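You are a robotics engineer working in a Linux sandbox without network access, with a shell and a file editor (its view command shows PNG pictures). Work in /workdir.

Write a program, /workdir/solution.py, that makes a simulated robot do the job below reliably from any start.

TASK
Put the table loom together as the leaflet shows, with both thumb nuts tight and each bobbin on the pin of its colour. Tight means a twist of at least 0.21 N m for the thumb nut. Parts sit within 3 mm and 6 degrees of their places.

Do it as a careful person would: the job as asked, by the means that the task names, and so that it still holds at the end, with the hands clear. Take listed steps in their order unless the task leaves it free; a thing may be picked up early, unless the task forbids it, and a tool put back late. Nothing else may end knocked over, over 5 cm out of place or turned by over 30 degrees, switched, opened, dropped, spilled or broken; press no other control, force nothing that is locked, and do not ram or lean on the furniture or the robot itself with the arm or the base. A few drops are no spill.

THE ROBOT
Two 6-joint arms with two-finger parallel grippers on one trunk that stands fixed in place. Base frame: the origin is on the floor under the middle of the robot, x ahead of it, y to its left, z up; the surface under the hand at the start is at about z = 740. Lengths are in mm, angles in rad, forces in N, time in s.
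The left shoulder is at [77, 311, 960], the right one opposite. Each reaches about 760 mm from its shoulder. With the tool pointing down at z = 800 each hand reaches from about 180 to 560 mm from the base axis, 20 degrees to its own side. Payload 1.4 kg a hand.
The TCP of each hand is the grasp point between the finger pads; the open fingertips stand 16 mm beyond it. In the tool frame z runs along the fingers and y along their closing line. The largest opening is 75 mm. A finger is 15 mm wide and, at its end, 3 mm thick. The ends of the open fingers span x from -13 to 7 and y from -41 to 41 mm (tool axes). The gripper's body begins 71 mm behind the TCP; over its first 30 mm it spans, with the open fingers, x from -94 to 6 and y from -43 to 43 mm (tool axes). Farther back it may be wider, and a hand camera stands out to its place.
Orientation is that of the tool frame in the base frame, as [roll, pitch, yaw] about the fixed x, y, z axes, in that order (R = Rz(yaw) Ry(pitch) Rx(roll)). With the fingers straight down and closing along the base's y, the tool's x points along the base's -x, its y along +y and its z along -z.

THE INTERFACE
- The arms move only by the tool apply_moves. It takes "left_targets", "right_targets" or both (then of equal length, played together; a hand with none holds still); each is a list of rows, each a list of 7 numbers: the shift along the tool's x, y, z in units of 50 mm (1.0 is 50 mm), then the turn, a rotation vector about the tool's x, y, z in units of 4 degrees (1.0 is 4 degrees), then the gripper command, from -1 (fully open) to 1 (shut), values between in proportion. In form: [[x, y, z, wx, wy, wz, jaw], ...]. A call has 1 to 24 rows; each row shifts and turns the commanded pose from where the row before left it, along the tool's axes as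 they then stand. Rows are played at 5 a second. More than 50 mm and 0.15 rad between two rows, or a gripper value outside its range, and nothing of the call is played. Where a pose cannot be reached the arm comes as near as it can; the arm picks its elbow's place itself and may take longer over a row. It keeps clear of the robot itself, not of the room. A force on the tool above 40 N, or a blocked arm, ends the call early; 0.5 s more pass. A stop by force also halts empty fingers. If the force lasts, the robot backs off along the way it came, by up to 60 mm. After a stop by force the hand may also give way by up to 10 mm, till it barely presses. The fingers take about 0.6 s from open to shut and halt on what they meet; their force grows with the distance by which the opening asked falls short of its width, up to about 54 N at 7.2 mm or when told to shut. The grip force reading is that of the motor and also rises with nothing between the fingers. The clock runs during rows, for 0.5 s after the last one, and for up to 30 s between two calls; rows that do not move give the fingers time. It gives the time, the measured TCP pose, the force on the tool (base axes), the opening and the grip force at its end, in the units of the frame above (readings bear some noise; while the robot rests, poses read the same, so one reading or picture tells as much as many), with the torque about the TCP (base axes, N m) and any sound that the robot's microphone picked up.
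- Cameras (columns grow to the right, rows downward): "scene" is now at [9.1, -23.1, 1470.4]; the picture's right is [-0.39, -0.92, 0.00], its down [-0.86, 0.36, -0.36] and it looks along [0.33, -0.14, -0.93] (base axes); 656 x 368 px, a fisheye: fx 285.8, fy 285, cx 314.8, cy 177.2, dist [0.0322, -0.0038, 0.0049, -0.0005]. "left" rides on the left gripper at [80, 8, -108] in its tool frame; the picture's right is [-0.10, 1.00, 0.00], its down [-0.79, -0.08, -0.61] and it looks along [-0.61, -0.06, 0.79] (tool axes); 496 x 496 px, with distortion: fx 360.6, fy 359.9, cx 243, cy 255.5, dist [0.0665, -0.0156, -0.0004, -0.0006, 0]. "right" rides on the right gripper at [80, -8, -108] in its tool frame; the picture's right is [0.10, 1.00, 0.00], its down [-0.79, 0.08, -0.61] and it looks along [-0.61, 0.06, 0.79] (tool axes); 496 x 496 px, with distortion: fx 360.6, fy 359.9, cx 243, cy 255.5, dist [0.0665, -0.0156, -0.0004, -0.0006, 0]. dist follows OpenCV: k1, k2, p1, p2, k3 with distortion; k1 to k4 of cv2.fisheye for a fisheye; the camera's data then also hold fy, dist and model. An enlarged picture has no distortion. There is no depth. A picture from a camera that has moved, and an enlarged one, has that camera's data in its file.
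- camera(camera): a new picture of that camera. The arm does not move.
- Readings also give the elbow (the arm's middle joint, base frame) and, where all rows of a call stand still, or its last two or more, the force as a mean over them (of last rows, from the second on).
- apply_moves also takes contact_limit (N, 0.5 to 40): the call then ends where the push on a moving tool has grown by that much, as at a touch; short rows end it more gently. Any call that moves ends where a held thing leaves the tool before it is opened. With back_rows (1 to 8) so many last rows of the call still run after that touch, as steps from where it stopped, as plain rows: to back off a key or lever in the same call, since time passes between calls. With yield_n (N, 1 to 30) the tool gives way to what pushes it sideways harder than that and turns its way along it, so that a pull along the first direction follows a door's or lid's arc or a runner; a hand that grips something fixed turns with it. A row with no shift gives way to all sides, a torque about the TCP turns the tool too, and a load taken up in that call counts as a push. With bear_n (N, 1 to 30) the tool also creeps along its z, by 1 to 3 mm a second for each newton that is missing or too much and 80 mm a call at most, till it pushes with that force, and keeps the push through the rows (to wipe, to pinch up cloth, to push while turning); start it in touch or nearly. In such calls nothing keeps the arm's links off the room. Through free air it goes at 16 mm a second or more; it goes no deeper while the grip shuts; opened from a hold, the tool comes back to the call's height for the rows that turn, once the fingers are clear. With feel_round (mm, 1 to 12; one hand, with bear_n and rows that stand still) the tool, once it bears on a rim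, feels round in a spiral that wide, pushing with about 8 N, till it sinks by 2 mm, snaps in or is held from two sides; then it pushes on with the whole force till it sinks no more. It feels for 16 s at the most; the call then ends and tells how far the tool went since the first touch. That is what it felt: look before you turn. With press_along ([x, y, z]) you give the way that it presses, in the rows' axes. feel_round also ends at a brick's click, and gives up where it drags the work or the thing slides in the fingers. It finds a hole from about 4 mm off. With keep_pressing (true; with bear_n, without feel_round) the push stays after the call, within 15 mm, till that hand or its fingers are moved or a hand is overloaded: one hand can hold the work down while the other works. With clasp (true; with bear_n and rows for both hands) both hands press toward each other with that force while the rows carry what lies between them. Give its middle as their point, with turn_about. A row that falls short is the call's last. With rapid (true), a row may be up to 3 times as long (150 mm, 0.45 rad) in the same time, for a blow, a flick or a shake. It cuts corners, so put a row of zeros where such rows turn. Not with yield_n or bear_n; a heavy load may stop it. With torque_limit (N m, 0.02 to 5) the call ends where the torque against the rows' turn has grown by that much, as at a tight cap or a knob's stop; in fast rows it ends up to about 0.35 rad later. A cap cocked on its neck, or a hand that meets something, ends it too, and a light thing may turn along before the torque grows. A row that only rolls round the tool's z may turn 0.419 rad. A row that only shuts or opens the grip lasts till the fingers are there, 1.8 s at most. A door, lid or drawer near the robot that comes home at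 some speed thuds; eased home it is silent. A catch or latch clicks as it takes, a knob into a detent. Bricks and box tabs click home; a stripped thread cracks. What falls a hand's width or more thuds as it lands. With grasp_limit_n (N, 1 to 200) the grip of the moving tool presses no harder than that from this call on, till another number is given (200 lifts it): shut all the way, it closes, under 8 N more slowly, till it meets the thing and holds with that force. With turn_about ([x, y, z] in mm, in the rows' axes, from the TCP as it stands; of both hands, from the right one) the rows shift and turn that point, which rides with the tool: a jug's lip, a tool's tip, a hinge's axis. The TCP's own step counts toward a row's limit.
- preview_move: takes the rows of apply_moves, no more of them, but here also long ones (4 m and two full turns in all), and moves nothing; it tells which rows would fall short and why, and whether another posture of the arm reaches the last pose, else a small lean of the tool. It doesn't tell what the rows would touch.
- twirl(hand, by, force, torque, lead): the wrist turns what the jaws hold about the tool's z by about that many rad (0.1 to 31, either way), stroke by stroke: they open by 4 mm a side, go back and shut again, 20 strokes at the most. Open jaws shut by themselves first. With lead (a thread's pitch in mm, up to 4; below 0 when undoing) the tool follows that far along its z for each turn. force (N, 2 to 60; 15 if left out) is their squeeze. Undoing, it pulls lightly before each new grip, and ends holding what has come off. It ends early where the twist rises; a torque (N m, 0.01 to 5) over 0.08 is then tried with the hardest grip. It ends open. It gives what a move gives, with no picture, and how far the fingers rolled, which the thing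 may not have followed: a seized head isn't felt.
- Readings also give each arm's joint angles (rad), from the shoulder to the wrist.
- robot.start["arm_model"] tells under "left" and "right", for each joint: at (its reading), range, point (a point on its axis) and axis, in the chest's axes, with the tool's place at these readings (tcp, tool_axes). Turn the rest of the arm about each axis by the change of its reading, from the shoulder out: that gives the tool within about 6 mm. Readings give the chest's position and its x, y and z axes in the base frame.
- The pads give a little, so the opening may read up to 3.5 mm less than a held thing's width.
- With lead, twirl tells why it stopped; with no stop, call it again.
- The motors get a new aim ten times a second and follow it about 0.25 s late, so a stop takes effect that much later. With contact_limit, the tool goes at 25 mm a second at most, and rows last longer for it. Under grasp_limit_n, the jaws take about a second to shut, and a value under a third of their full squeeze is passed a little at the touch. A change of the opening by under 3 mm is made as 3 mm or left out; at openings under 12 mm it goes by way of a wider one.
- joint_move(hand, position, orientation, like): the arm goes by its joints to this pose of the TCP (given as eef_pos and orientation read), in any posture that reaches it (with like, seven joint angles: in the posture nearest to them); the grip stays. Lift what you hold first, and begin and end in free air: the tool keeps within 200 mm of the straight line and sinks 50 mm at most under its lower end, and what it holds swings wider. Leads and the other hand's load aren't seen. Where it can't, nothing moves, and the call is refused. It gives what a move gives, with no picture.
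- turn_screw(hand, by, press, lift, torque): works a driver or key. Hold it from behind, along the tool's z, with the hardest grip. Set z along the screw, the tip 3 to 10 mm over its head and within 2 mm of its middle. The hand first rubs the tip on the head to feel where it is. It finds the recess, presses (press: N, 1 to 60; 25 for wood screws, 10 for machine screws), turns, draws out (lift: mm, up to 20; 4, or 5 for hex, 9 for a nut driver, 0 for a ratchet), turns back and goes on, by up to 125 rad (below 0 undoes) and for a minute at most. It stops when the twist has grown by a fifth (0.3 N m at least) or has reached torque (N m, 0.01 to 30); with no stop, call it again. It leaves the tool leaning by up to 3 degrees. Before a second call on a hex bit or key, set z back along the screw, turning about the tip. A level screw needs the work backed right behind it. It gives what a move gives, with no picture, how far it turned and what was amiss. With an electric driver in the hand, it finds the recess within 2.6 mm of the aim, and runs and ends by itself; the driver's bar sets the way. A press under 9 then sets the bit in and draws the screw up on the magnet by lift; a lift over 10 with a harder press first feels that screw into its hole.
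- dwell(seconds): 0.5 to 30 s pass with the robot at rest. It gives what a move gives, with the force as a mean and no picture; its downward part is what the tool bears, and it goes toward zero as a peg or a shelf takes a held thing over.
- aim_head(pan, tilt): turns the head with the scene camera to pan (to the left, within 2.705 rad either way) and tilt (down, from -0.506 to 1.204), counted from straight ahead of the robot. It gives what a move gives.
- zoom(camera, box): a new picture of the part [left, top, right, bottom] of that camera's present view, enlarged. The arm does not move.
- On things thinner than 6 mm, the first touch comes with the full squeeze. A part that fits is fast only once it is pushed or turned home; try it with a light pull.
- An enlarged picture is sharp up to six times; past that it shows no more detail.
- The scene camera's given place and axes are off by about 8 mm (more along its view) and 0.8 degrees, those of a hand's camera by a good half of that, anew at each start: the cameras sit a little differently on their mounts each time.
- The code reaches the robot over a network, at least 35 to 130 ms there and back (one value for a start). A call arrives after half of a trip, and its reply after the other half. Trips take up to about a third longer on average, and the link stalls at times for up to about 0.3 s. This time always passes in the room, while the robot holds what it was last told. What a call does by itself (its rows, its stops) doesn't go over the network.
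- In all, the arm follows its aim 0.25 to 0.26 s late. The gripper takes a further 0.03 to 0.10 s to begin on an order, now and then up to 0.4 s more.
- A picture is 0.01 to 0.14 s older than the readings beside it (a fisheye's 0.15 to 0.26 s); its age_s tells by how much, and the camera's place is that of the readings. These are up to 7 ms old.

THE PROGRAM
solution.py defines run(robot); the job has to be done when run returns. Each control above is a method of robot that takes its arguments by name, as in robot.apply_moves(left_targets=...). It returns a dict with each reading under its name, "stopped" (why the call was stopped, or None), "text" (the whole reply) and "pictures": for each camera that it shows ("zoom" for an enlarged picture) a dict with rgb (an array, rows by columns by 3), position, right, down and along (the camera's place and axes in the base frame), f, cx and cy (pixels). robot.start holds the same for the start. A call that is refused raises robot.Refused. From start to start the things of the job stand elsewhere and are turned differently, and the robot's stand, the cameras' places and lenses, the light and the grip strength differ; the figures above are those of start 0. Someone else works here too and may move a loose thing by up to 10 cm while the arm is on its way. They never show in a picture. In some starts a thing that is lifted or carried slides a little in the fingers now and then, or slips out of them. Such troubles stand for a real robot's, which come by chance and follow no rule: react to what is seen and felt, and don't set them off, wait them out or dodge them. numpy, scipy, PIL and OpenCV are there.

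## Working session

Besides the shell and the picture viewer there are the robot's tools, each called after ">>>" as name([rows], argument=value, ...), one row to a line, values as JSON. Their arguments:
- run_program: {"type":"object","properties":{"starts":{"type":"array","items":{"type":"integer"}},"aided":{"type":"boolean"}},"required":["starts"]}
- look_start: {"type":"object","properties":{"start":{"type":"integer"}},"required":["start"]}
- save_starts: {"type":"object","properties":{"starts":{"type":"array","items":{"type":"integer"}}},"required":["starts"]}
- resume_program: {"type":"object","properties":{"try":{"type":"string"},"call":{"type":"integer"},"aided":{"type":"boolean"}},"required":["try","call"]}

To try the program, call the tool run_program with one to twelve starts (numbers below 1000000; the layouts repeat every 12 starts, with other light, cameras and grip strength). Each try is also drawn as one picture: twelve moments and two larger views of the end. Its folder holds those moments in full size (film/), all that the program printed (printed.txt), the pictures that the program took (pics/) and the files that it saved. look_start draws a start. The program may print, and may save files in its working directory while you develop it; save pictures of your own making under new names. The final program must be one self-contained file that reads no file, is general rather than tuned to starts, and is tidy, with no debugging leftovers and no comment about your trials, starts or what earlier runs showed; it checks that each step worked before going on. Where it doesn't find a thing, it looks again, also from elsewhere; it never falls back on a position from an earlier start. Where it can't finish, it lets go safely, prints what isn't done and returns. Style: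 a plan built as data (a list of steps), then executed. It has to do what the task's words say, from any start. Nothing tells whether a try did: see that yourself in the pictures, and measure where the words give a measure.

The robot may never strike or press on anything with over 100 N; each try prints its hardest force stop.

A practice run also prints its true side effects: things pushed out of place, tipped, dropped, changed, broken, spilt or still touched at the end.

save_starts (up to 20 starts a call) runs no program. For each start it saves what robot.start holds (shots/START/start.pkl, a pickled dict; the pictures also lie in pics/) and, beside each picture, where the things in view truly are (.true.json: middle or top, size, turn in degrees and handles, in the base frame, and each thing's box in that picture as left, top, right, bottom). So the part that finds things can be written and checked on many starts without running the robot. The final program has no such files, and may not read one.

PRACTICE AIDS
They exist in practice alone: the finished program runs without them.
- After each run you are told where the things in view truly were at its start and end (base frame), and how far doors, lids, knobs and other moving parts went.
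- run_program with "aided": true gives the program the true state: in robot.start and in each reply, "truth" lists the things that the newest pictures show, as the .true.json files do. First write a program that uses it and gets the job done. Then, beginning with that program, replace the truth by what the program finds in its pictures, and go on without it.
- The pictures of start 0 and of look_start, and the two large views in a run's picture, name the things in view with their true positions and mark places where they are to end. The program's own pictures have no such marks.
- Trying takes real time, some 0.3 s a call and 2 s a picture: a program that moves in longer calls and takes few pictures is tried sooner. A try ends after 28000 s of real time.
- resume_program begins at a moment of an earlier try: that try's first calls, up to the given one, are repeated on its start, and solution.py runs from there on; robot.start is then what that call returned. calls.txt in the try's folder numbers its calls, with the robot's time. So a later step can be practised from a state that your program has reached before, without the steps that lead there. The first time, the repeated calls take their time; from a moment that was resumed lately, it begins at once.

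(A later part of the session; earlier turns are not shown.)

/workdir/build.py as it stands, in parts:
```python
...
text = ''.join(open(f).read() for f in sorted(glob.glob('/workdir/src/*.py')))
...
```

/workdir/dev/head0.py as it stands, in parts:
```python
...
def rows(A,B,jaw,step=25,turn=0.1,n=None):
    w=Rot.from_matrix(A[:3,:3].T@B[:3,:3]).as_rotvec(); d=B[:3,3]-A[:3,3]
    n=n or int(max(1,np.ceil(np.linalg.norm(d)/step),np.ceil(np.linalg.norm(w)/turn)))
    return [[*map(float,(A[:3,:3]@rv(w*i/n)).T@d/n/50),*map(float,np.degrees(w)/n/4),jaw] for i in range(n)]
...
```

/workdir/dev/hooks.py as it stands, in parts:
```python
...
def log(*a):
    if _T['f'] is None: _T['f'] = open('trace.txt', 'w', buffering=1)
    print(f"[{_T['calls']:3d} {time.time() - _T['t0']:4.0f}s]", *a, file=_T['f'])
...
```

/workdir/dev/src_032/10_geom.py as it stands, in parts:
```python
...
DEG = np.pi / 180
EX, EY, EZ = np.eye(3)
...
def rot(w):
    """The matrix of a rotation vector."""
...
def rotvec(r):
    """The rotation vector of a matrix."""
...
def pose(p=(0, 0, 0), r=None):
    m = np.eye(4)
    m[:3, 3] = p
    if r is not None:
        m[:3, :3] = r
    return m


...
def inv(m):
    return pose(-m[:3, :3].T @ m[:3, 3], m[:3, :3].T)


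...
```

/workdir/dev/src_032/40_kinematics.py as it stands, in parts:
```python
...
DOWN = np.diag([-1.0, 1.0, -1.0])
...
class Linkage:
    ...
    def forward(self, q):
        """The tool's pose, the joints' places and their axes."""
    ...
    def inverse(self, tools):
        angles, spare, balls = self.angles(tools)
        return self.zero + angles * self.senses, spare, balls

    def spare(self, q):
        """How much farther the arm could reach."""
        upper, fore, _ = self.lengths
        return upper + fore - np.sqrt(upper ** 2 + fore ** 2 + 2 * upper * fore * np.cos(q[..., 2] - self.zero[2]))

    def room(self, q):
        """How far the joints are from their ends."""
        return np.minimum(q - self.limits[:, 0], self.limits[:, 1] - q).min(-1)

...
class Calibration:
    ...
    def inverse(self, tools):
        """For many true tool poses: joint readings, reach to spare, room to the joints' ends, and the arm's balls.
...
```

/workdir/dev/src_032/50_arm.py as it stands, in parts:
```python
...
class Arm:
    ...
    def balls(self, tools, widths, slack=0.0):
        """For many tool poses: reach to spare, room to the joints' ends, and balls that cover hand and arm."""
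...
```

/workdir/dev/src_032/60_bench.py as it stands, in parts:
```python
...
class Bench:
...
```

```bash
cd /workdir && cat src/70_builder.py
```

```text
# ---------------------------------------------------------------------------
# Picking and placing
# ---------------------------------------------------------------------------

class Seat:
    """Where a part is to sit: on what (None: the table), and how deep it goes in.

    A tight mouth is given by its half sizes; slant is how far the way down to it leans to the robot's left.
    """

    def __init__(self, base, local, depth=0.0, mouth=None, slant=0.0):
        self.base, self.local, self.depth, self.mouth, self.slant = base, local, depth, mouth, slant
        self.up = EZ + slant * EY

    @property
    def world(self):
        return self.local if self.base is None else self.base.world @ self.local

    def alike(self, turn):
        return Seat(self.base, self.local @ turn, self.depth, self.mouth, self.slant)

    def holds(self, part):
        offs = (gap(self.world @ turn, part.world) for turn in part.kind.alike)
        return any(np.linalg.norm(off[:3]) < 2.8 and np.linalg.norm(off[3:]) < 7 * DEG for off in offs)


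class Leg:
    """One carrying of a part: the arm, the grip's number, the part's alike turn for it, and the seat."""

    def __init__(self, price, arm, grip, turn, seat):
        self.price, self.arm, self.grip, self.turn, self.seat = price, arm, grip, turn, seat


class Builder:
    PICK_SLACK, PLACE_SLACK = 6.0, 2.5
    REGRIP_PRICE = 1.5
    TRUSTED = 2.7       # the doubt about a hand's place that is left to the looks on the way
    SPOTS = ((380, 0), (330, 100), (330, -100), (290, 0), (300, 200), (300, -200))    # free table, to put things down
    POSTS = ((335, 455, 1060), (235, 480, 1090))                                      # where the cameras stand aside
    # Into a tight mouth: shift along, across and up; share of the tilt along and across; yaw; force along, across, down.
    DIP = [(-2, -2, 5, 1, 1, 0, 0, 0, 0), (-2, -2, 1.5, 1, 1, 0, 0, 0, 0), (-2, -2, -1.5, 1, 1, 0, 0, 0, 0.3),
           (-2, -2, -2, 1, 1, 0, 0, 0, 1.2), (0.5, -2, -2, 1, 1, 0, 1.2, 0, 1.2), (2.5, -2, -2, 1, 1, 0, 2.5, 0, 1.2),
           (2.5, -2, -2, 0.6, 1, 0, 2.5, 0, 1.2), (2, -2, -2, 0, 1, 0, 2.5, 0, 1.2), (2, 0.5, -2, 0, 1, 0, 2, 1.2, 1.2),
           (2, 2.5, -2, 0, 1, 0.7, 2, 2.5, 1.2), (2, 2.5, -3, 0, 0.8, -0.7, 2, 2.5, 1.5),
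           (1.5, 2, -4, 0, 0.45, 0.5, 1.5, 2, 2), (1, 1, -6, 0, 0.1, -0.5, 1, 1.2, 2), (0, 0, -10, 0, 0, 0, 0, 0, 2.5),
           (0, 0, -14, 0, 0, 0, 0, 0, 3), (0, 0, -14, 0, 0, 0, 0, 0, 3)]

    def __init__(self, bench):
        self.bench = bench
        self.excused, self.stand = set(), 0

    # -- choosing --

    def table(self, arm, part, where, slack, rise):
        """The prices of an arm's grips on a part at a pose, by alike turn and grip."""
        kind = part.kind
        aside = Node('hand', self.post(self.bench.other(arm)), arm.hand.shape)
        tools = where @ kind.alike[:, None] @ kind.grips[None]
        return arm.prices(tools.reshape(-1, 4, 4), np.tile(kind.widths, len(kind.alike)), slack,
                          self.bench.obstacles(part) + [aside], rise).reshape(len(kind.alike), -1)

    def rate(self, arm, part, where, slack, rise):
        """For each grip of a part at a pose: the price of its easiest alike turn, and that turn."""
        prices = self.table(arm, part, where, slack, rise)
        return prices.min(0), part.kind.alike[prices.argmin(0)]

    def rates(self, part, where, slack, rise):
        return [self.rate(arm, part, where, slack, rise) for arm in self.bench.arms]

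    def best_leg(self, part, picks, puts, seat):
        legs = []
        for arm, (pick, turns), (put, ends) in zip(self.bench.arms, picks, puts):
            prices = pick + put + part.kind.prices
            i = prices.argmin()
            legs.append(Leg(prices[i], arm, i, turns[i], seat.alike(ends[i])))
        return min(legs, key=lambda leg: leg.price)

    def free_spot(self, part):
        """A place on the table with room for a part."""
        corners = [apply(thing.world, np.linspace(thing.shape.corners, thing.shape.middle, 5).reshape(-1, 3))
                   for thing in self.bench.things if thing is not part and thing.name in STOCK]
        room = [min((np.linalg.norm(each[:, :2] - spot, axis=1).min() for each in corners), default=np.inf)
                for spot in self.SPOTS]
        return np.r_[self.SPOTS[np.minimum(room, part.shape.radius + 25).argmax()], TABLE_Z]

    def stages(self, part, rolls):
        """Seats on the table at which a part can be gripped anew."""
        spot = self.free_spot(part)
        return [Seat(None, flat(*spot, yaw * DEG) @ resting(part.shape, roll))
                for roll in rolls for yaw in range(0, max(1, LIES[part.name][roll]), 30)]

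    def next_leg(self, part, seat):
        """The first leg of the easiest way to a seat: straight there, or by places to grip anew."""
        picks = self.rates(part, part.world, self.PICK_SLACK, 35)
        puts = self.rates(part, seat.world, self.PLACE_SLACK, seat.depth + 22)
        best = self.best_leg(part, picks, puts, seat)
        log(f'  direct {best.price:.1f}')  #DEV
        regrip = self.REGRIP_PRICE * (4 if part.name == 'roller' else 1)
        for rolls, enough in (([0], 2 * regrip + 2), (LIES[part.name], 30)):
            stages = self.stages(part, rolls) if best.price > enough else []
            rates = [self.rates(part, stage.world, self.PICK_SLACK, 35) for stage in stages]
            onward = [self.best_leg(part, rate, puts, seat).price for rate in rates]
            for stage, rate, price in zip(stages, rates, onward):
                further = min(self.best_leg(part, rate, to, seat).price + regrip + then for to, then in zip(rates, onward))
                leg = self.best_leg(part, picks, rate, stage)
                leg.price += regrip + min(price, further)
                best = min(best, leg, key=lambda each: each.price)
        if not np.isfinite(best.price):
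            raise Setback(f'no grip brings the {part.name} to its place')
        log(f'  leg {best.price:.1f} {best.arm.name} pick', desc(best.arm, part.world @ best.turn @ part.kind.grips[best.grip]), 'put', desc(best.arm, best.seat.world @ part.kind.grips[best.grip]), 'grip', part.kind.grips[best.grip][:3, 3])  #DEV
        return best

    # -- moving --

    def go(self, arm, path, opening=None, **options):
        if not arm.play(path, opening, **options):
            raise Setback(arm.stopped)

    def around(self, arm):
        return self.bench.obstacles(arm.held) + self.bench.other(arm).body

    def way(self, arm, goal, width):
        path = arm.route(goal, self.around(arm), max(arm.width, width))
        if path is None:
            raise Setback('there is no free way')
        return path

    def descend(self, arm, goal, up, top, bottom=0.0, share=1.0):
        self.go(arm, arm.descent(goal, up, top, bottom))
        if not arm.take_up_lag(share=share):
            raise Setback('something is in the way')

    def arrive(self, arm, goal, up, least, opening=None):
        """Go over a pose, as low as is well clear of everything; returns that height."""
        width = opening or arm.width
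        height = arm.free_height(goal, up, width, self.around(arm), least)
        self.go(arm, self.way(arm, shifted(goal, up * (height + 18)), width), opening)
        self.descend(arm, goal, up, height + 18, height)
        return height

    def post(self, arm):
        """Where a hand stands aside, with its camera on the loom."""
        target = (self.bench.board.at if self.bench.board else np.array([560, 0, TABLE_Z])) + (15, 0, 60)
        x, y, z = self.POSTS[self.stand % len(self.POSTS)]
        eye = np.array([x, 0.3 * target[1] + arm.side * y, z])
        return arm.sighting(eye, rot(EZ * arm.side * 14 * DEG) @ unit(target - eye))

    def park(self, arm):
        """Send a hand to its post; False if it stands there already."""
        if arm.parked and distance(arm.hand.local, self.post(arm)) < 60:
            return False
        path = self.way(arm, self.post(arm), OPEN)
        self.go(arm, path, np.where(np.arange(len(path)) < len(path) // 2, arm.opening, OPEN))
        arm.drop_lead()
        arm.parked = True
        return True

    def calibrate(self, arm):
        """Look at the board from the postures in which the hand's true pose is in doubt."""
        bench, calibration = self.bench, arm.calibration
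        eyes = np.array(list(itertools.product((340, 450, 560), (-40, 90, 220), (980, 1060)))) * (1, arm.side, 1)
        eyes = eyes + EY * bench.board.at[1]
        tools = np.array([arm.sighting(eye, unit(bench.board.at - eye), roll * DEG)
                          for eye in eyes for roll in range(0, 360, 45)])
        postures, spare, room, _ = calibration.inverse(tools)
        able = (spare > 15) & (room > 0.15) & (arm.clearances(tools, OPEN, self.around(arm)) > 39)
        for _ in range(4):
            doubts = [np.trace(calibration.doubt(q)[:3, :3]) if each else 0 for q, each in zip(postures, able)]
            log(f'  calibrate {arm.name}: {able.sum()} postures, doubt {np.sqrt(max(doubts)):.1f}')  #DEV
            if max(doubts) < self.TRUSTED ** 2:
                break
            able[np.argmax(doubts)] = False
            self.go(arm, self.way(arm, tools[np.argmax(doubts)], OPEN), OPEN)
            bench.look(arm)
        if self.park(arm):
            bench.look(arm)

    def set_watch(self, arm):
        """Have the other hand watch an arm's work."""
        if self.park(self.bench.other(arm)):
            self.bench.look(self.bench.other(arm))

    def withdraw(self, arm, part=None):
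        """Open the fingers a little, if they are shut, and rise from what is between them."""
        here, opening = arm.hand.local, arm.opening
        if opening == 0 or arm.stopped:
            opening = min(OPEN, arm.width + 2 * self.slack(arm, here, arm.width, part, 8))
        arm.relax([opening if arm.stopped else arm.opening] * 2 + [opening] * 3)
        height = arm.free_height(here, way_out(here), opening, self.around(arm), 24)
        self.go(arm, arm.line(shifted(here, way_out(here) * (height + 6)), step=10))

    def set_down(self, arm):
        """Put the held part on free table, in the way of lying that is nearest to how it is held."""
        part = arm.held
        seats = [stage.alike(turn) for stage in self.stages(part, LIES[part.name]) for turn in part.kind.alike]
        as_held = shifted(arm.hand.local, self.free_spot(part) - part.middle)
        tools = np.array([seat.world @ inv(part.local) for seat in seats] + [as_held])
        turning = np.arccos(np.clip(tools[:, 2, :3] @ as_held[2, :3], -1, 1))
        prices = arm.prices(tools, np.full(len(tools), arm.width), 3.0, self.around(arm), 30) + 12 * turning
        tool = tools[prices.argmin()] if np.isfinite(prices.min()) else as_held

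        def touching():
            balls = arm.balls(tool[None], arm.width)[2][0]
            lowest = min(apply(tool @ part.local, part.shape.corners)[:, 2].min(), (balls[:, 2] - balls[:, 3]).min())
            return raised(tool, TABLE_Z - lowest)

        height = self.arrive(arm, touching(), EZ, 14)
        self.bench.look(arm, part, [SLID], watched=True)
        arm.play(arm.descent(touching(), EZ, height))
        arm.held = None
        part.attach(None)

    def stand_back(self):
        """Empty both hands safely and send them to their posts."""
        for arm in self.bench.arms:
            part = arm.held
            if part and arm.width < 6:
                arm.held = None
                part.attach(None)
                self.bench.lose(part)
            elif part:
                self.set_down(arm)
            near = arm.clearances(arm.hand.local[None], arm.width, self.bench.obstacles())[0] < 11
            if near or arm.opening == 0 or arm.stopped:
                self.withdraw(arm, part)
        for arm in self.bench.arms:
            self.park(arm)

    def slack(self, arm, tool, width, part, most):
        """How far the fingers can open on each side of a part."""
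        things = self.bench.obstacles(part)
        for slack in np.arange(most, 2.9, -1.0):
            if clearance(arm.balls(tool[None], width, slack)[2][:, :2 * len(FINGER_POINTS)], things).min() > 1.2:
                return slack
        return self.PLACE_SLACK

    def sight(self, arm, part, doubt=None, watched=False):
        """Measure a part's pose, allowing for more if it is not as thought."""
        wider = [SLID, spread(6, 6)] if part is arm.held else [] if part.step else [spread((6, 6, 2), (2, 2, 5))]
        if not self.bench.look(arm, part, [part.cov if doubt is None else doubt, *wider], watched):
            raise Setback(f'the {part.name} is not seen')

    def check_neighbours(self):
        """Stop for a new survey if the last look missed a loose part."""
        missed = {thing for thing in self.bench.missed - self.excused if thing.name in STOCK and not thing.step}
        self.excused |= missed
        if missed:
            raise Setback(f'the {missed.pop().name} nearby is not seen')

    # -- picking --

    def straddle(self, arm, part, held, width):
        """Bring the open fingers round a part; returns how far they are then off the grip."""
        opening = width + 2 * max(self.PICK_SLACK, self.slack(arm, part.world @ held, width, part, 9))
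        up = way_out(part.world @ held)
        height = self.arrive(arm, part.world @ held, up, 20, opening)
        self.sight(arm, part, part.cov if part.step else part.cov + spread((2, 2, 0.2), (0.1, 0.1, 2)))
        self.check_neighbours()
        for _ in range(3):
            self.descend(arm, part.world @ held, up, height, share=0.6)
            self.sight(arm, part)
            off = inv(held) @ inv(part.world) @ arm.hand.local
            log('  at grip, off', dg(gap(part.world @ held, arm.hand.local)))  #DEV
            if np.abs(off[:3, 3]).max() < 2.2:
                break
            height = 16
        return off

    def pick(self, arm, part, grip):
        held, width = part.kind.grips[grip], part.kind.widths[grip]
        off = self.straddle(arm, part, held, width)
        self.go(arm, [arm.aim] * 3, 0.0)
        log('  width', arm.width, 'of', width)  #DEV
        if abs(arm.width - width + 1) > 3.5:
            raise Setback('the grip missed')
        part.put(inv(held @ pose(off[:3, 3] * (1, 0, 1), rot(rotvec(off[:3, :3]) * EY))), arm.hand)
        arm.held, part.cov = part, HELD
        self.go(arm, arm.line(raised(arm.aimed, 24), step=8))
        self.sight(arm, part)

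    # -- placing --

    def dipping(self, arm, seat):
        """Poses, forces and their points by which a part enters a tight mouth.

        It comes down tilted, so that one corner dips in, and is drawn against the mouth's end and then its side.
        """
        half, axes = np.array(seat.mouth, float), self.bench.board.world[:3, :3]
        way = np.sign((arm.link.points[0] - seat.world[:3, 3]) @ axes)[:2]
        order, steps = np.argsort(-half), []
        for row in self.DIP:
            shift, share, drag = (np.array(pair)[order] * way for pair in (row[0:2], row[3:5], row[6:8]))
            tilt, low = share * np.clip(0.9 / half, 3 * DEG, 9 * DEG), axes @ np.r_[share * half, 0]
            leaning = turned(seat.world, seat.world[:3, 3] + low, axes @ (-tilt[1], tilt[0], row[5] * DEG))
            part = shifted(leaning, axes @ np.r_[shift, seat.depth + row[2]])
            steps.append((part, axes @ np.r_[drag, -row[8]], part[:3, 3] + low))
        return steps

    def lowering(self, seat):
        """Poses, forces and their points by which a part goes into a seat that leads it."""
        heights = np.r_[np.linspace(seat.depth + 5, 0, 2 + int(seat.depth // 4)), 0, 0]
        return [(shifted(seat.world, min(h, seat.depth) * EZ + max(h - seat.depth, 0) * seat.up), -EZ * (h == 0),
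                 seat.world[:3, 3]) for h in heights]

    def rocking(self, seat, height):
        """Poses, forces and their points by which a part that is partly in is worked home."""
        steps = []
        for i, a in enumerate(np.arange(12) * np.pi / 3):
            out = np.array([np.cos(a), np.sin(a), 0]) * (i < 10)
            part = raised(nudge(seat.world, np.r_[out, np.cross(out, EZ) * DEG]), height * max(0, 1 - i / 8))
            steps.append((part, 1.2 * out - 3 * EZ, part[:3, 3]))
        return steps

    def press(self, arm, seat, steps):
        """Lead the held part through some steps in touch; returns how high it then is over its seat."""
        tools = [part @ inv(arm.held.local) for part, _, _ in steps]
        pushes = [np.r_[force, np.cross(point - tool[:3, 3], force)] for tool, (_, force, point) in zip(tools, steps)]
        self.go(arm, [arm.calibration.aim(tool) for tool in tools], pushes=pushes, steady=True)
        log('  pressed, off', dg(gap(seat.world, arm.held.world)), 'F', arm.force)  #DEV
        self.sight(arm, arm.held, HELD + spread(1, 1), watched=True)
        log('  seen, off', dg(gap(seat.world, arm.held.world)), truth_of(self.bench, arm.held))  #DEV
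        return gap(seat.world, arm.held.world)[2]

    def place(self, arm, seat):
        part = arm.held

        def steps():
            return self.dipping(arm, seat) if seat.mouth else self.lowering(seat)

        def hover():
            return steps()[0][0] @ inv(part.local)

        height = self.arrive(arm, hover(), seat.up, 14)
        self.sight(arm, part, HELD + SLID / 4, watched=True)
        for attempt in range(14):
            self.descend(arm, hover(), seat.up, height, share=0.6)
            self.sight(arm, part, watched=True)
            off = gap(steps()[0][0], part.world)
            log('  over seat, off', dg(off), truth_of(self.bench, part))  #DEV
            height = 18
            if np.abs(off[:2]).max() > min(1.2 + 0.2 * attempt, 2.4) or np.abs(off[3:]).max() > DEG:
                continue
            left = self.press(arm, seat, steps()[1:])
            if left > 2 and (left < seat.depth - 3 or not seat.mouth):
                left = self.press(arm, seat, self.rocking(seat, left))
            if left < 2.5:
                return self.release(arm, seat)
            self.go(arm, arm.line(shifted(hover(), seat.up * height), step=8))
        raise Setback(f'the {part.name} does not go in')

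    def release(self, arm, seat):
        """Let a part go where it sits, and rise from it."""
        part = arm.held
        part.put(seat.local, seat.base)
        arm.held, part.cov = None, at_rest(part)
        self.withdraw(arm, part)
        self.sight(arm, part, spread(2, 2), watched=True)
        log('  released, off', dg(gap(seat.world, part.world)), truth_of(self.bench, part))  #DEV

    def carry(self, part, seat):
        """Bring a part to a seat."""
        for _ in range(4):
            leg = self.next_leg(part, seat)
            self.set_watch(leg.arm)
            part.put(part.local @ leg.turn, part.parent)
            self.pick(leg.arm, part, leg.grip)
            self.place(leg.arm, leg.seat)
            if leg.seat.base:
                return
```

```bash
cd /workdir && cat src/75_nuts.py src/80_rollers.py src/90_plan.py
```

```text
# ---------------------------------------------------------------------------
# Tightening a thumb nut, stroke by stroke
# ---------------------------------------------------------------------------

class Tightener:
    SEATED = SIDE_TOP + RAIL_HEIGHT
    ON_STUD = spread(0.5, (0.2, 0.2, 0.01))
    LIGHT_GRIP = 10                     # it slips before it can do harm
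    FREE, TIGHT = 0.14, 0.38            # twists as read, with room for the joints' friction
    SPARE, ROOM = 21, 0.21              # the reach and the joints' way that a stroke leaves unused
    BEAR = np.array([0, 0, -2.5, 0, 0, 0])

    def __init__(self, builder, nut):
        self.builder, self.bench, self.nut = builder, builder.bench, nut
        self.arm, self.grip, self.first, self.last = self.widest_stroke()
        self.width = nut.kind.widths[0]

    def at(self, bearing, height=None):
        """The nut's pose on its stud, turned to a bearing."""
        x, y, z = self.nut.local[:3, 3]
        return self.nut.parent.world @ flat(x, y, z if height is None else height, bearing)

    def widest_stroke(self):
        """The arm, its grip and the first and last bearing that get the most out of a stroke."""
        kind, options = self.nut.kind, []
        count = len(kind.alike)
        for arm in self.bench.arms:
            prices = np.max([self.builder.table(arm, self.nut, self.at(0, height), self.builder.PICK_SLACK, 24)
                             for height in (self.SEATED, self.nut.local[2, 3])], 0)
            spare, room = arm.calibration.inverse((self.at(0) @ kind.alike[:, None] @ kind.grips).reshape(-1, 4, 4))[1:3]
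            gains = 1 - (prices + kind.prices) / 12 - ((spare < self.SPARE) | (room < self.ROOM)).reshape(count, -1)
            for grip in np.flatnonzero(np.isfinite(prices).any(0)):
                for first in np.flatnonzero(np.isfinite(prices[:, grip])):
                    steps = first - np.arange(count // 4)
                    total = np.cumsum(gains[steps, grip])
                    options.append((total.max(), arm, grip, steps[:total.argmax() + 1] * 2 * np.pi / count))
        best = max(options, key=lambda option: option[0], default=(0,))
        if best[0] < 2:
            raise Setback('no hand can turn the nut')
        log('  stroke', round(best[0], 1), best[1].name, len(best[3]), desc(best[1], self.at(best[3][0]) @ kind.grips[best[2]]), '->', desc(best[1], self.at(best[3][-1]) @ kind.grips[best[2]]), (kind.grips[best[2]] @ np.r_[PAD_MIDDLE, 1])[:3])  #DEV
        return best[1], kind.grips[best[2]], best[3][0], best[3][-1]

    def path(self, first, last, step=0.135):
        bearings = np.linspace(first, last, 1 + int(np.ceil(abs(last - first) / step)))
        return [self.arm.calibration.aim(self.at(bearing) @ self.grip) for bearing in bearings[1:]]

    def twist(self):
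        """The torque that the hand bears about the stud, in N m."""
        arm = self.arm
        return arm.torque[2] + np.cross(arm.hand.at - self.nut.at, arm.force)[2] / 1000

    def stroke(self, bearing):
        """Grip lightly, turn from a bearing to the last one, let go and swing back."""
        arm = self.arm
        turn, back = [arm.aim] + self.path(bearing, self.last), self.path(self.last, self.first)
        openings = [0.0] * len(turn) + [self.width + 2 * self.builder.PICK_SLACK] * (1 + len(back))
        pushes = np.outer([0] + [1] * len(turn) + [0] * len(back), self.BEAR)
        self.builder.go(arm, turn + turn[-1:] + back, openings, pushes=pushes, squeeze=self.LIGHT_GRIP)
        if not arm.take_up_lag(most=4.5, share=0.5):
            log('  stroke lagged')  #DEV
            self.builder.withdraw(arm, self.nut)
            self.builder.straddle(arm, self.nut, self.grip, self.width)

    def firm_up(self):
        """Turn by small steps with the full grip while the twist rises. True once it is high enough."""
        arm, bearing = self.arm, self.first
        self.builder.go(arm, [arm.aim], 0.0)
        if abs(arm.width - self.width + 1) > 3.5:
            raise Setback('the grip missed')
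        for count, bearing in enumerate(np.arange(self.first, self.last, -2.5 * DEG)[1:]):
            self.builder.go(arm, [arm.calibration.aim(self.at(bearing) @ self.grip)], pushes=self.BEAR)
            log(f'    twist {self.twist():.2f} w {arm.width}')  #DEV
            if self.twist() > self.TIGHT:
                return True
            if count >= 2 and self.twist() < self.FREE:
                break
        self.stroke(bearing)
        return False

    def tighten(self):
        arm, nut, builder = self.arm, self.nut, self.builder
        builder.set_watch(arm)
        nut.put(flat(0, 0, nut.local[2, 3], self.first), nut.parent)
        nut.cov = self.ON_STUD
        builder.straddle(arm, nut, self.grip, self.width)
        heights = []
        while len(heights) < 10 or heights[-1] < heights[-10] - 0.5:
            heights.append(nut.local[2, 3])
            log(f'  nut at {heights[-1] - self.SEATED:.2f}', truth_of(self.bench, nut))  #DEV
            stalled = len(heights) > 2 and heights[-3] - 0.3 < heights[-1] < self.SEATED + 1.5
            if (heights[-1] < self.SEATED + 0.5 or stalled) and self.firm_up():
                nut.checked = True
                return builder.withdraw(arm, nut)
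            for _ in range(2 if heights[-1] < self.SEATED + 1 else 4):
                self.stroke(self.first)
            builder.sight(arm, nut, watched=True)
        raise Setback('the nut does not go down')


# ---------------------------------------------------------------------------
# Centring a roller, which creeps along its axle while the nuts are turned
# ---------------------------------------------------------------------------

class Centrer:
    PLAY = spread((0.5, 4, 0.2), (0.15, 0.15, 0.5))
    NEAR_ENOUGH = 1.5
    TIPS = np.vstack([FINGER_POINTS[FINGER_POINTS[:, 2] > -12] * (1, side, 1) for side in (-1, 1)])

    def __init__(self, builder, roller):
        self.builder, self.bench, self.roller = builder, builder.bench, roller

    def offset(self, arm):
        """How far the roller is seen to lie to the left of the board's middle."""
        self.builder.sight(arm, self.roller, self.PLAY, watched=True)
        log(f'  roller at {self.roller.local[1, 3]:.2f}', truth_of(self.bench, self.roller))  #DEV
        return self.roller.local[1, 3]

    def easiest_poke(self, out):
        """The arm and tool pose at which shut fingertips touch the centred roller's end that faces a direction."""
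        face, tools = self.roller.at + out * (KNOB_END - abs(self.roller.local[1, 3])), []
        for bearing, lean, roll in itertools.product(range(-90, 91, 10), range(15, 91, 15), range(0, 360, 30)):
            axes = rot(EZ * bearing * DEG) @ rot(-EY * lean * DEG) @ DOWN @ rot(EZ * roll * DEG)
            tip = self.TIPS[(self.TIPS @ axes.T @ out).argmin()]
            if tip[2] == FINGER_TIP:
                tools.append(pose(face - axes @ tip, axes))
        tools, arms = np.array(tools), self.bench.arms
        prices = np.array([[arm.prices(shift + tools, np.zeros(len(tools)), 3.0, self.bench.obstacles(self.roller), 24)
                            for shift in (0, pose(out * 35) - np.eye(4))] for arm in arms]).sum(1)
        prices += 2 * (1 + tools[:, :3, 2] @ out)
        if not np.isfinite(prices.min()):
            raise Setback("no hand gets at the roller's end")
        i, j = np.unravel_index(prices.argmin(), prices.shape)
        log(f'  poke {prices.min():.1f} {arms[i].name}', desc(arms[i], tools[j]), 'x', tools[j][:3, 0])  #DEV
        return arms[i], tools[j]

    def nudge(self, offset):
        """Push the roller back by an offset, in steps that shrink with what is left of it."""
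        builder, out = self.builder, np.sign(offset) * self.bench.board.world[:3, 1]
        arm, goal = self.easiest_poke(out)
        builder.set_watch(arm)
        builder.go(arm, [arm.aim] * 3, 0.0)
        height = builder.arrive(arm, goal, out, 16)
        self.offset(arm)
        builder.descend(arm, goal, out, height, abs(offset) + 3)
        for _ in range(10):
            left = np.sign(offset) * self.offset(arm)
            ahead = (arm.hand.at - goal[:3, 3]) @ out
            log('  poke off', dg(gap(goal, arm.hand.local)))  #DEV
            if left < 0.6 or ahead < -3:
                break
            builder.go(arm, arm.line(shifted(arm.aimed, -out * max(0.7, 0.6 * max(left, ahead)))))
        builder.go(arm, arm.line(shifted(arm.aimed, out * height), step=6))
        return arm

    def centre(self):
        arm = self.bench.arms[0]
        for _ in range(4):
            offset = self.offset(arm)
            if abs(offset) < self.NEAR_ENOUGH:
                self.roller.checked = True
                return
            arm = self.nudge(offset)
        raise Setback('the roller does not stay in the middle')


# ---------------------------------------------------------------------------
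# The plan, in the leaflet's order
# ---------------------------------------------------------------------------

SUNK = BOARD_TOP - TENON
ACROSS = 90 * DEG
IN_NOTCH = dict(on='board', depth=SIDE_TOP + AXLE - AXLE_Z)
ON_TOP = dict(at=flat(0, 0, SIDE_TOP), depth=STUD_TOP - SIDE_TOP)
ON_STUD = dict(at=flat(0, 0, STUD_TOP - 4), depth=4)
ON_PIN = dict(at=flat(0, 0, 0), depth=PIN_TOP - BOARD_TOP)

PLAN = [
    dict(fit='right side', part='side', on='board', at=flat(FRAME_X, -SIDE_Y, SUNK), depth=TENON, mouth=(65, 8)),
    dict(fit='left side', part='side', on='board', at=flat(FRAME_X, SIDE_Y, SUNK), depth=TENON, mouth=(65, 8)),
    dict(fit='heddle', part='heddle', on='board', at=flat(FRAME_X, 0, SUNK, ACROSS), depth=TENON, mouth=(5, 60)),
    dict(fit='warp roller', part='roller', colour='white', at=flat(FRAME_X + NOTCH_X, 0, SUNK + AXLE_Z, ACROSS), **IN_NOTCH),
    dict(fit='kilim roller', part='roller', colour='red', at=flat(FRAME_X - NOTCH_X, 0, SUNK + AXLE_Z, ACROSS), **IN_NOTCH),
    dict(fit='right rail', part='rail', on='right side', **ON_TOP),
    dict(fit='left rail', part='rail', on='left side', **ON_TOP),
    dict(fit='right nut', part='nut', on='right side', slant=-0.25, **ON_STUD),
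    dict(tighten='right nut'),
    dict(fit='left nut', part='nut', on='left side', slant=0.25, **ON_STUD),
    dict(tighten='left nut'),
    dict(fit='yellow bobbin', part='bobbin', colour='yellow', on='yellow pin', **ON_PIN),
    dict(fit='blue bobbin', part='bobbin', colour='blue', on='blue pin', **ON_PIN),
    dict(fit='red bobbin', part='bobbin', colour='red', on='red pin', **ON_PIN),
    dict(fit='comb', part='comb', on='board', at=flat(PIN_X, COMB_Y, SUNK, ACROSS), depth=TENON, mouth=(6, 22)),
    dict(centre='warp roller'),
    dict(centre='kilim roller'),
]


def title(step):
    return '{} the {}'.format(*next(iter(step.items())))


class Job:
    TRIES = 9

    def __init__(self, robot):
        self.bench = Bench(robot)
        self.builder, self.surveyor = Builder(self.bench), Surveyor(self.bench)

    def named(self, name):
        """The board, a pin, or the part that a step has fitted; None if there is none."""
        bench = self.bench
        return {'board': bench.board, **bench.pins, **{thing.step: thing for thing in bench.things}}.get(name)

    def seat(self, step):
        if not self.named(step['on']):
            raise Setback(f"the {step['on']} is not seen")
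        return Seat(self.named(step['on']), step['at'], step['depth'], step.get('mouth'), step.get('slant', 0))

    def parts_for(self, step):
        return [thing for thing in self.bench.things
                if thing.name == step['part'] and thing.colour == step.get('colour') and not thing.step]

    def is_done(self, step):
        """Whether a step is done; a part that is seen to sit in its seat is taken as fitted from then on."""
        if 'fit' not in step:
            part = self.named(step.get('tighten') or step['centre'])
            return bool(part) and part.checked
        if self.named(step['on']) and not self.named(step['fit']):
            seat = self.seat(step)
            for part in filter(seat.holds, self.parts_for(step)):
                part.attach(seat.base)
                part.step = step['fit']
        return bool(self.named(step['fit']))

    def undone(self):
        return [step for step in PLAN if not self.is_done(step)]

    def execute(self, step):
        for arm in self.bench.arms:
            self.builder.calibrate(arm)
        if 'tighten' in step:
            return Tightener(self.builder, self.named(step['tighten'])).tighten()
        if 'centre' in step:
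            return Centrer(self.builder, self.named(step['centre'])).centre()
        seat, parts = self.seat(step), self.parts_for(step)
        if not parts:
            raise Setback(f"the {step['fit']} is not found")
        self.builder.carry(min(parts, key=lambda part: np.linalg.norm(part.at - seat.world[:3, 3])), seat)
        if not self.is_done(step):
            raise Setback(f"the {step['fit']} does not sit in its place")
        self.builder.excused.clear()

    def look_round(self):
        """Survey the table with the hands out of the way, and again from elsewhere if a part is not found."""
        for _ in Builder.POSTS:
            self.builder.stand_back()
            self.builder.stand += 1
            if not self.surveyor.survey():
                break
        self.builder.stand = 0

    def work(self):
        bench, failures = self.bench, 0
        bench.turn_head()
        for arm in bench.arms:
            bench.find_mount(arm)
        while failures < self.TRIES:
            try:
                self.look_round()
                steps = self.undone()
                save_state(self)  #DEV
                if not steps:
                    return
                log('STEP', title(steps[0]))  #DEV
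                self.execute(steps[0])
                failures = 0
            except (Setback, bench.robot.Refused) as setback:
                print(f'Setback: {setback}')
                log('SETBACK', setback)  #DEV
                failures += 1

    def finish(self):
        for _ in range(3):
            try:
                self.builder.stand_back()
                break
            except (Setback, self.bench.robot.Refused) as setback:
                print(f'Setback while letting go: {setback}')
        steps = self.undone()
        print('Not done: ' + ', '.join(map(title, steps)) if steps else 'The loom is put together.')


def run(robot):
    job = Job(robot)
    job.work()
    job.finish()
```

```bash
cd /workdir && cat dev/hooks.py dev/e11.py dev/e14.py build.py dev/sub.py dev/offline.py; grep -n "STOPPED\|SETBACK" runs/032_start65/trace.txt | head -12 | cut -c1-420
```

```text
# ======================= DEV =======================
import os, pickle, time
np.set_printoptions(precision=1, suppress=True, linewidth=220)
_T = {'f': None, 'n': 0, 'calls': 0, 't0': time.time(), 'rt': 0.0, 'clock': 0}
def dg(g): return np.r_[g[:3], np.asarray(g[3:6]) / DEG]
def log(*a):
    if _T['f'] is None: _T['f'] = open('trace.txt', 'w', buffering=1)
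    print(f"[{_T['calls']:3d} {time.time() - _T['t0']:4.0f}s]", *a, file=_T['f'])
def show(fit, text):
    _T['n'] += 1
    log(f"  p{_T['n']:03d}", text)
    os.makedirs('ov', exist_ok=True)
    for k, pic in enumerate(fit.pictures):
        s = 1.5 if pic.size[0] < 1000 else 1
        im = cv2.resize(pic.rgb[..., ::-1], None, fx=s, fy=s, interpolation=cv2.INTER_CUBIC)
        for p in fit.probes:
            if p.picture is pic:
                for (u, v), m in zip((p.pixels() + .5) * s - .5, p.miss):
                    cv2.circle(im, (int(round(u * 8)), int(round(v * 8))), 8, (0, 255, 0) if abs(m) < 1 else (255, 0, 255), -1, cv2.LINE_AA, 3)
        cv2.imwrite(f"ov/p{_T['n']:03d}{'' if k == 0 else k}.jpg", im, [1, 88])
class Rec:
    def __init__(s, robot): s.r = robot; s.start = robot.start; s.Refused = robot.Refused; s.log = [('start', {}, robot.start)]; s.last = robot.start; s.keep = False
    def __getattr__(s, n):
        def f(**k):
            t = time.time(); r = getattr(s.r, n)(**k); _T['calls'] += 1; _T['rt'] += time.time() - t; s.last = r
            if s.keep: s.log.append((n, k, r))
            for line in r.get('text', '').split('\n'):
                if 'sound' in line.lower() or 'heard' in line.lower(): log('  HEARD', line[:200])
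            return r
        return f
def save_state(job, name='state'):
    pickle.dump(state_of(job.bench)[0], open(f"{name}_{_T['calls']}.pkl", 'wb')); log('saved', name, _T['calls'])
def dump_look(b, arm, focus, doubts, watched, arms):
    d, idx = state_of(b); d.update(fisheye=None, start=None, arm=arm.name, focus=idx(focus), doubts=doubts, watched=watched, n=1 + watched + len(arms) - 1, pic=_T['n'] + 1, truth=b.robot.last.get('truth'))
    with open('looks.pkl', 'ab') as f: pickle.dump(d, f)
def state_of(b):
    nodes = b.things + b.lost + b.fences + list(b.pins.values()); i = 0
    while i < len(nodes):
        if isinstance(nodes[i].parent, Thing) and nodes[i].parent not in nodes: nodes.append(nodes[i].parent)
        i += 1
    idx = lambda n: None if n is None else nodes.index(n) if n in nodes else n.name
    d = dict(v=2, calls=_T['calls'], fisheye=b.fisheye, neck=b.neck.local, head=b.head.local, headcov=b.head.cov, start=b.robot.start0 if 'start0' in b.robot.__dict__ else b.robot.start,
             nodes=[dict({k: v for k, v in t.__dict__.items() if k != 'shape'}, parent=idx(t.parent)) for t in nodes],
             things=list(map(idx, b.things)), lost=list(map(idx, b.lost)), fences=list(map(idx, b.fences)), pins={k: idx(v) for k, v in b.pins.items()}, board=idx(b.board),
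             arms=[dict(state=a.calibration.state, cov=a.calibration.cov, cam=a.camera.local, held=idx(a.held), sense=a.calibration.sense, hand=a.hand.local, fingers=[f.local for f in a.fingers], limbs=[f.local for f in a.limbs],
                        rest={k: v for k, v in a.__dict__.items() if isinstance(v, (np.ndarray, float, int))}) for a in b.arms])
    return d, idx
def load_state(robot, path):
    d = pickle.load(open(path, 'rb')) if isinstance(path, str) else path; robot.start = robot.start0 = d['start']; job = Job(robot); b = job.bench; _T['calls'] = d['calls']
    b.fisheye = d['fisheye']; b.neck.local = d.get('neck', np.eye(4)); b.head.local, b.head.cov = d['head'], d.get('headcov', spread(8, .8)); job.nodes = nodes = []
    node = lambda i: None if i is None else nodes[i] if isinstance(i, int) else [a.hand for a in b.arms if a.name == i][0]
    if 'v' in d:
        for t in d['nodes']: n = Thing(t['name'], t['local']); n.__dict__.update(t); n.checked = t.get('checked', t.get('tight')); nodes.append(n)
        for n in nodes: n.parent = node(n.parent)
        b.things, b.lost, b.fences = (list(map(node, d[k])) for k in ('things', 'lost', 'fences')); b.pins = {k: node(v) for k, v in d['pins'].items()}; b.board = node(d['board'])
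    for a, s in zip(b.arms, d['arms']):
        a.calibration.state, a.camera.local, a.held, a.hand.local = s['state'], s['cam'], node(s['held']), s['hand']; a.__dict__.update(s['rest']); a.calibration.sense = s['sense']
        if 'v' in d: a.calibration.cov = s['cov']
        if len(s['state']) == 36: a.calibration.state = np.delete(s['state'], [9, 10, 11]); a.calibration.cov = np.delete(np.delete(s['cov'], [9, 10, 11], 0), [9, 10, 11], 1) if 'v' in d else a.calibration.first_cov
        for f, m in zip(a.fingers + a.limbs, s['fingers'] + s['limbs']): f.local = m
    return job
def desc(arm, T):
    q, sp, room, _ = arm.calibration.inverse(T[None]); z = T[:3, 2]
    return f'{T[:3,3].round()} lean {np.degrees(np.arccos(-z[2])):.0f} az {np.degrees(np.arctan2(z[1],z[0])):.0f} tiltY {np.degrees(np.arcsin(T[2,1])):.0f} spare {sp[0]:.0f} room {room[0]:.2f}'
_run = globals().get('run')
def run(robot):
    import traceback
    _T.update(f=None, n=0, calls=0, t0=time.time(), rt=0.0)
    R = Rec(robot)
    try: (globals().get('experiment') or _run)(R)
    except Exception: log(traceback.format_exc()); print('CRASH', traceback.format_exc().split(chr(10))[-2][:150])
    finally:
        log('end; robot time', round(_T['rt']), 'cpu', round(time.process_time()), 'clock', R.last.get('clock'))
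        if R.keep: pickle.dump(R.log, open('log.pkl', 'wb'))
def truth_of(b, part):
    """truth minus estimate, of the part's middle"""
    ts = [t for t in b.robot.last.get('truth') or [] if part.name in t['name']]
    if not ts: return ''
    t = min(ts, key=lambda t: np.linalg.norm(np.array(t['centre']) - part.middle))
    bo = [np.array(x['centre']) - b.board.middle for x in b.robot.last.get('truth') if 'board' in x['name']]
    return f"truth-est {np.array(t['centre']) - part.middle - (bo[0] if bo else 0)}{'' if bo else '*'} tilt {t.get('tilt')}"
_tighten = Tightener.tighten
def _safe(self):
    import traceback
    try: _tighten(self)
    except (Setback, self.bench.robot.Refused): raise
    except Exception: log(traceback.format_exc()); self.nut.checked = True
Tightener.tighten = _safe
Job.TRIES = 5
def print(*a, _p=print, **k):
    if 'file' in k or not str(a[0]).startswith('Setback'): _p(*a, **k)
Centrer.NEAR_ENOUGH = 0.9
"""python3 build.py [final | dev [experiment file]]"""
import glob, sys
text = ''.join(open(f).read() for f in sorted(glob.glob('/workdir/src/*.py')))
if sys.argv[1] == 'final':
    text = ''.join(l for l in text.splitlines(True) if not l.rstrip().endswith('#DEV'))
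else:
    text += open('/workdir/dev/hooks.py').read() + ''.join(open(f).read() for f in sys.argv[2:])
compile(text, 'solution.py', 'exec')
open('/workdir/solution.py', 'w').write(text)
def sub(p,*pairs):
    p=p if p.startswith('/') else '/workdir/'+p
    s=open(p).read()
    for a,b in pairs:
        assert s.count(a)==1,(p,a,s.count(a))
        s=s.replace(a,b)
    open(p,'w').write(s)
def between(p,a,b,new):
    """replace from the start of a up to (not including) b"""
    p=p if p.startswith('/') else '/workdir/'+p
    s=open(p).read(); assert s.count(a)==1,(a,s.count(a)); i=s.index(a); j=len(s) if b is None else s.index(b,i+len(a))
    open(p,'w').write(s[:i]+new+s[j:])
exec(open('/workdir/dev/lib.py').read())
_h=open('/workdir/dev/hooks.py').read(); exec(_h[_h.index('def desc('):_h.index('_run =')])
import json
exec(_h[_h.index('def save_state('):_h.index('def desc(')]); _T={'calls':0}
def truth_of(*a): return ''
def dump_look(*a): pass
class _R: pass
def state(path): return load_state(_R(), path)
def picdata(path):
    d=json.load(open(path.replace('.png','.json'))); d['rgb']=cv2.imread(path)[...,::-1].copy(); return d
def pics_of(run): return sorted(p for p in glob.glob(f'/workdir/runs/{run}/pics/*zoom.png'))
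def pano(path, head):
    d=pickle.load(open(path[:-3]+'pkl','rb')); d['rgb']=cv2.imread(path)[...,::-1].copy(); return Picture(d, head)
def fresh(k):
    """job after the first survey of start k (12..23), from saved pictures"""
    import os
    if os.path.exists(f'/tmp/fresh{k}_16.pkl'): return state(f'/tmp/fresh{k}_16.pkl')
    job=state(f'/workdir/runs/023_start{k}/state_16.pkl'); b=job.bench; pics=pics_of(f'023_start{k}')[-2:]
    b.panorama=lambda: pano(f'/workdir/runs/023_start{k}/pano_14.png', b.head)
    b.shoot=lambda arm,*a: Picture(picdata(pics[b.arms.index(arm)]), arm.camera)
    job.surveyor.find_head_mount=lambda cov: setattr(b.head,'cov',Surveyor.STEADY)
    for a in b.arms: a.calibration=Calibration(a.link); a.hand.local=a.calibration.predict(a.q)[0]
    print('missing', job.surveyor.survey()); save_state(job, f'/tmp/fresh{k}'); return job
def pic_by_call(run):
    calls=[int(l.split()[0]) for l in open(f'/workdir/runs/{run}/calls.txt') if l.split()[-1]=='zoom']
    pics=sorted(glob.glob(f'/workdir/runs/{run}/pics/*zoom.png'),key=lambda p:int(p.split('/')[-1].split('_')[0]))
    assert len(calls)==len(pics),(len(calls),len(pics))
    return dict(zip(calls,pics))
def looks(run):
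    """all look dumps of a run"""
    out=[]
    with open(f'/workdir/runs/{run}/looks.pkl','rb') as f:
        while True:
            try: out.append(pickle.load(f))
            except EOFError: return out
_base={}
def at_look(run,d):
    """job, arm, focus at a dumped look; its pictures come from the run's folder"""
    if run not in _base:
        s=pickle.load(open(sorted(glob.glob(f'/workdir/runs/{run}/state_*.pkl'))[0],'rb')); _base[run]=(s['start'],s['fisheye'],pic_by_call(run))
    start,fish,pics=_base[run]; job=state(dict(d,start=start,fisheye=fish)); b=job.bench
    arm=[a for a in b.arms if a.name==d['arm']][0]; c=d['calls']-d['n']+1
    b.shoot=lambda a,*_: Picture(picdata(pics[c if a is arm else d['calls']]),a.camera); b.glance=lambda p: picdata(pics[c+1])
    return job,arm,None if d['focus'] is None else job.nodes[d['focus']]
125:[184  778s]   STOPPED right: right hand out of reach, approached as far as the arm can: row 7 (row 7: the arm would meet the robot's body; short by 7.0 mm and 0.0 rad) F [-0.2  0.1 -0.7]
126:[184  778s] SETBACK right hand out of reach, approached as far as the arm can: row 7 (row 7: the arm would meet the robot's body; short by 7.0 mm and 0.0 rad)
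137:[198  838s]   STOPPED right: right hand out of reach, approached as far as the arm can: row 20 (row 20: the arm would meet the robot's body; short by 13.0 mm and 0.0 rad) F [-0.2 -0.4  1. ]
138:[198  838s] SETBACK right hand out of reach, approached as far as the arm can: row 20 (row 20: the arm would meet the robot's body; short by 13.0 mm and 0.0 rad)
149:[212  887s]   STOPPED right: right hand out of reach, approached as far as the arm can: row 20 (row 20: the arm would meet the robot's body; short by 15.0 mm and 0.017 rad) F [-0.7 -1.7 -0.1]
150:[212  887s] SETBACK right hand out of reach, approached as far as the arm can: row 20 (row 20: the arm would meet the robot's body; short by 15.0 mm and 0.017 rad)
161:[226  940s]   STOPPED right: right hand out of reach, approached as far as the arm can: row 20 (row 20: the arm would meet the robot's body; short by 14.0 mm and 0.0 rad) F [0.2 0.8 1.2]
162:[226  940s] SETBACK right hand out of reach, approached as far as the arm can: row 20 (row 20: the arm would meet the robot's body; short by 14.0 mm and 0.0 rad)
173:[240  989s]   STOPPED right: right hand out of reach, approached as far as the arm can: row 20 (row 20: the arm would meet the robot's body; short by 14.0 mm and 0.017 rad) F [0.6 1.2 0.1]
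174:[240  989s] SETBACK right hand out of reach, approached as far as the arm can: row 20 (row 20: the arm would meet the robot's body; short by 14.0 mm and 0.017 rad)
```

```bash
cd /workdir && grep -n "STOPPED" runs/0{29,31,32}_start*/trace.txt | cut -c1-260 | head -30; df -h /workdir | tail -1; free -m
```

```text
runs/029_start41/trace.txt:58:[ 82  359s]   STOPPED left: stopped in row 1 (left hand): the held thing left the tool; the commanded pose is now the measured one F [-0.6  0.1 -1.3]
runs/029_start45/trace.txt:443:[559 2143s]   STOPPED left: stopped in row 12 (left hand): the held thing left the tool; the commanded pose is now the measured one F [ 1.   0.2 -0.1]
runs/029_start45/trace.txt:508:[664 2298s]   STOPPED left: stopped in row 2 (left hand): the force on the tool passed its limit at 40 N (the readings are from after the stop); the commanded pose is now the measured one F [-1.1  0.4  2.9]
runs/031_start51/trace.txt:114:[172  566s]   STOPPED right: stopped in row 3 (right hand): the held thing left the tool; the commanded pose is now the measured one F [ 0.7  1.2 -0.1]
runs/031_start54/trace.txt:662:[885 3114s]   STOPPED right: stopped in row 15 (right hand): the held thing left the tool; the commanded pose is now the measured one F [ 0.6 -0.1 -0.7]
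runs/032_start65/trace.txt:125:[184  778s]   STOPPED right: right hand out of reach, approached as far as the arm can: row 7 (row 7: the arm would meet the robot's body; short by 7.0 mm and 0.0 rad) F [-0.2  0.1 -0.7]
runs/032_start65/trace.txt:137:[198  838s]   STOPPED right: right hand out of reach, approached as far as the arm can: row 20 (row 20: the arm would meet the robot's body; short by 13.0 mm and 0.0 rad) F [-0.2 -0.4  1. ]
runs/032_start65/trace.txt:149:[212  887s]   STOPPED right: right hand out of reach, approached as far as the arm can: row 20 (row 20: the arm would meet the robot's body; short by 15.0 mm and 0.017 rad) F [-0.7 -1.7 -0.1]
runs/032_start65/trace.txt:161:[226  940s]   STOPPED right: right hand out of reach, approached as far as the arm can: row 20 (row 20: the arm would meet the robot's body; short by 14.0 mm and 0.0 rad) F [0.2 0.8 1.2]
runs/032_start65/trace.txt:173:[240  989s]   STOPPED right: right hand out of reach, approached as far as the arm can: row 20 (row 20: the arm would meet the robot's body; short by 14.0 mm and 0.017 rad) F [0.6 1.2 0.1]
runs/032_start67/trace.txt:580:[765 2859s]   STOPPED right: stopped in row 4 (right hand): the held thing left the tool; the commanded pose is now the measured one F [-0.1 -0.5 -0.8]
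runs/032_start71/trace.txt:34:[ 49  248s]   STOPPED left: stopped in row 1 (left hand): the held thing left the tool; the commanded pose is now the measured one F [ 1.4 -0.4 -2.6]
/dev/vda        252G   17G   65G  20% /
               total        used        free      shared  buff/cache   available
Mem:            3984         426        3121          13         733        3558
Swap:              0           0           0
```

```bash
cd /workdir && cat > dev/e15.py <<'EOF'
def experiment(R):
    b = Bench(R); rng = np.random.default_rng(1); out = []
    for arm in b.arms:
        n = 0
        while n < 450:
            p = np.array([rng.uniform(130, 400), arm.side * rng.uniform(-260, 330), rng.uniform(750, 1050)])
            az = rng.uniform(-np.pi, np.pi); lean = rng.uniform(0, 85) * DEG
            r = rot(np.array([-np.sin(az), np.cos(az), 0]) * -lean) @ DOWN @ rot(EZ * rng.uniform(-np.pi, np.pi))
            T = pose(p, r); q, spare, balls = arm.link.inverse(T[None])
            if spare[0] < 7 or arm.link.room(q)[0] < 0.07: continue
            bs = arm.balls(T[None], 40.)[2][0]
            near = (np.hypot(bs[:, 0], bs[:, 1]) - bs[:, 3]).min()
            if near > 260: continue
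            a = arm.q; path = [arm.link.forward(x)[0] for x in np.linspace(a, q[0], 9)[1:]]
            last = arm.reading; rows = []
            for m in path:
                s = inv(last) @ m; last = m
                rows.append([*(s[:3, 3] / 50), *(rotvec(s[:3, :3]) / (4 * DEG)), 0.0])
            try: text = R.preview_move(**{arm.name + '_targets': np.round(rows, 6).tolist()})['text']
            except R.Refused as e: text = 'REFUSED ' + str(e)
            out.append((arm.name, T, q[0], text, np.array(path))); n += 1
            if n < 4: log(arm.name, p, text[:600])
    pickle.dump(dict(out=out, start={k: v for k, v in R.start.items() if k != 'pictures'}), open('preview.pkl', 'wb'))
EOF
python3 build.py dev dev/e15.py
```

```text
(no output)
```

>>> run_program(starts=[65])

```text
start 65: the program ran to its end; ended at 86 s after 900 calls; force stops 0; side effects: none; picture: runs/033_start65/film.png
truly, at the start (base frame, mm): loom side middle [549.0, 237.0, 797.0], turned -86.0 degrees; top rail middle [555.0, 138.0, 750.0], turned -86.0 degrees; loom side middle [552.0, 188.0, 797.0], turned -86.0 degrees; top rail middle [558.0, 88.0, 750.0], turned -86.0 degrees; kilim roller middle [584.0, -376.0, 760.0], turned -87.0 degrees; warp roller middle [647.0, -373.0, 760.0], turned -87.0 degrees; slatted heddle middle [561.0, 38.0, 803.0], turned 4.0 degrees; weaving comb middle [487.0, -471.0, 790.0], turned 3.0 degrees; red bobbin middle [521.0, -411.0, 766.0], turned -87.0 degrees; blue bobbin middle [515.0, -287.0, 766.0], turned -87.0 degrees; yellow bobbin middle [518.0, -349.0, 766.0], turned -87.0 degrees; thumb nut middle [454.0, -322.0, 751.0], turned 93.0 degrees; thumb nut middle [457.0, -387.0, 751.0], turned 93.0 degrees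; yellow t-shirt middle [635.0, 384.0, 775.0], its own corners (two of the hem, then the upper outer ends) [[656.0, 294.0, 754.0], [669.0, 379.0, 742.0], [707.0, 454.0, 741.0], [545.0, 345.0, 744.0]], the middle of its top edge [594.0, 470.0, 744.0], 22% lying open; red yarn tray middle [553.0, -378.0, 747.0], turned -87.0 degrees
truly, at the end (base frame, mm): loom side middle [549.0, 237.0, 797.0], turned -86.0 degrees; top rail middle [555.0, 138.0, 750.0], turned -86.0 degrees; loom side middle [552.0, 188.0, 797.0], turned -86.0 degrees; top rail middle [558.0, 88.0, 750.0], turned -86.0 degrees; kilim roller middle [584.0, -376.0, 760.0], turned -87.0 degrees; warp roller middle [647.0, -373.0, 760.0], turned -87.0 degrees; slatted heddle middle [561.0, 38.0, 803.0], turned 4.0 degrees; weaving comb middle [487.0, -471.0, 790.0], turned 3.0 degrees; red bobbin middle [521.0, -411.0, 766.0], turned -87.0 degrees; blue bobbin middle [515.0, -287.0, 766.0], turned -87.0 degrees; yellow bobbin middle [518.0, -349.0, 766.0], turned -87.0 degrees; thumb nut middle [454.0, -322.0, 751.0], turned 93.0 degrees; thumb nut middle [457.0, -387.0, 751.0], turned 93.0 degrees; yellow t-shirt middle [635.0, 384.0, 775.0], its own corners (two of the hem, then the upper outer ends) [[656.0, 294.0, 754.0], [669.0, 379.0, 742.0], [707.0, 454.0, 741.0], [545.0, 345.0, 744.0]], the middle of its top edge [594.0, 470.0, 744.0], 22% lying open; red yarn tray middle [553.0, -378.0, 747.0], turned -87.0 degrees
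```

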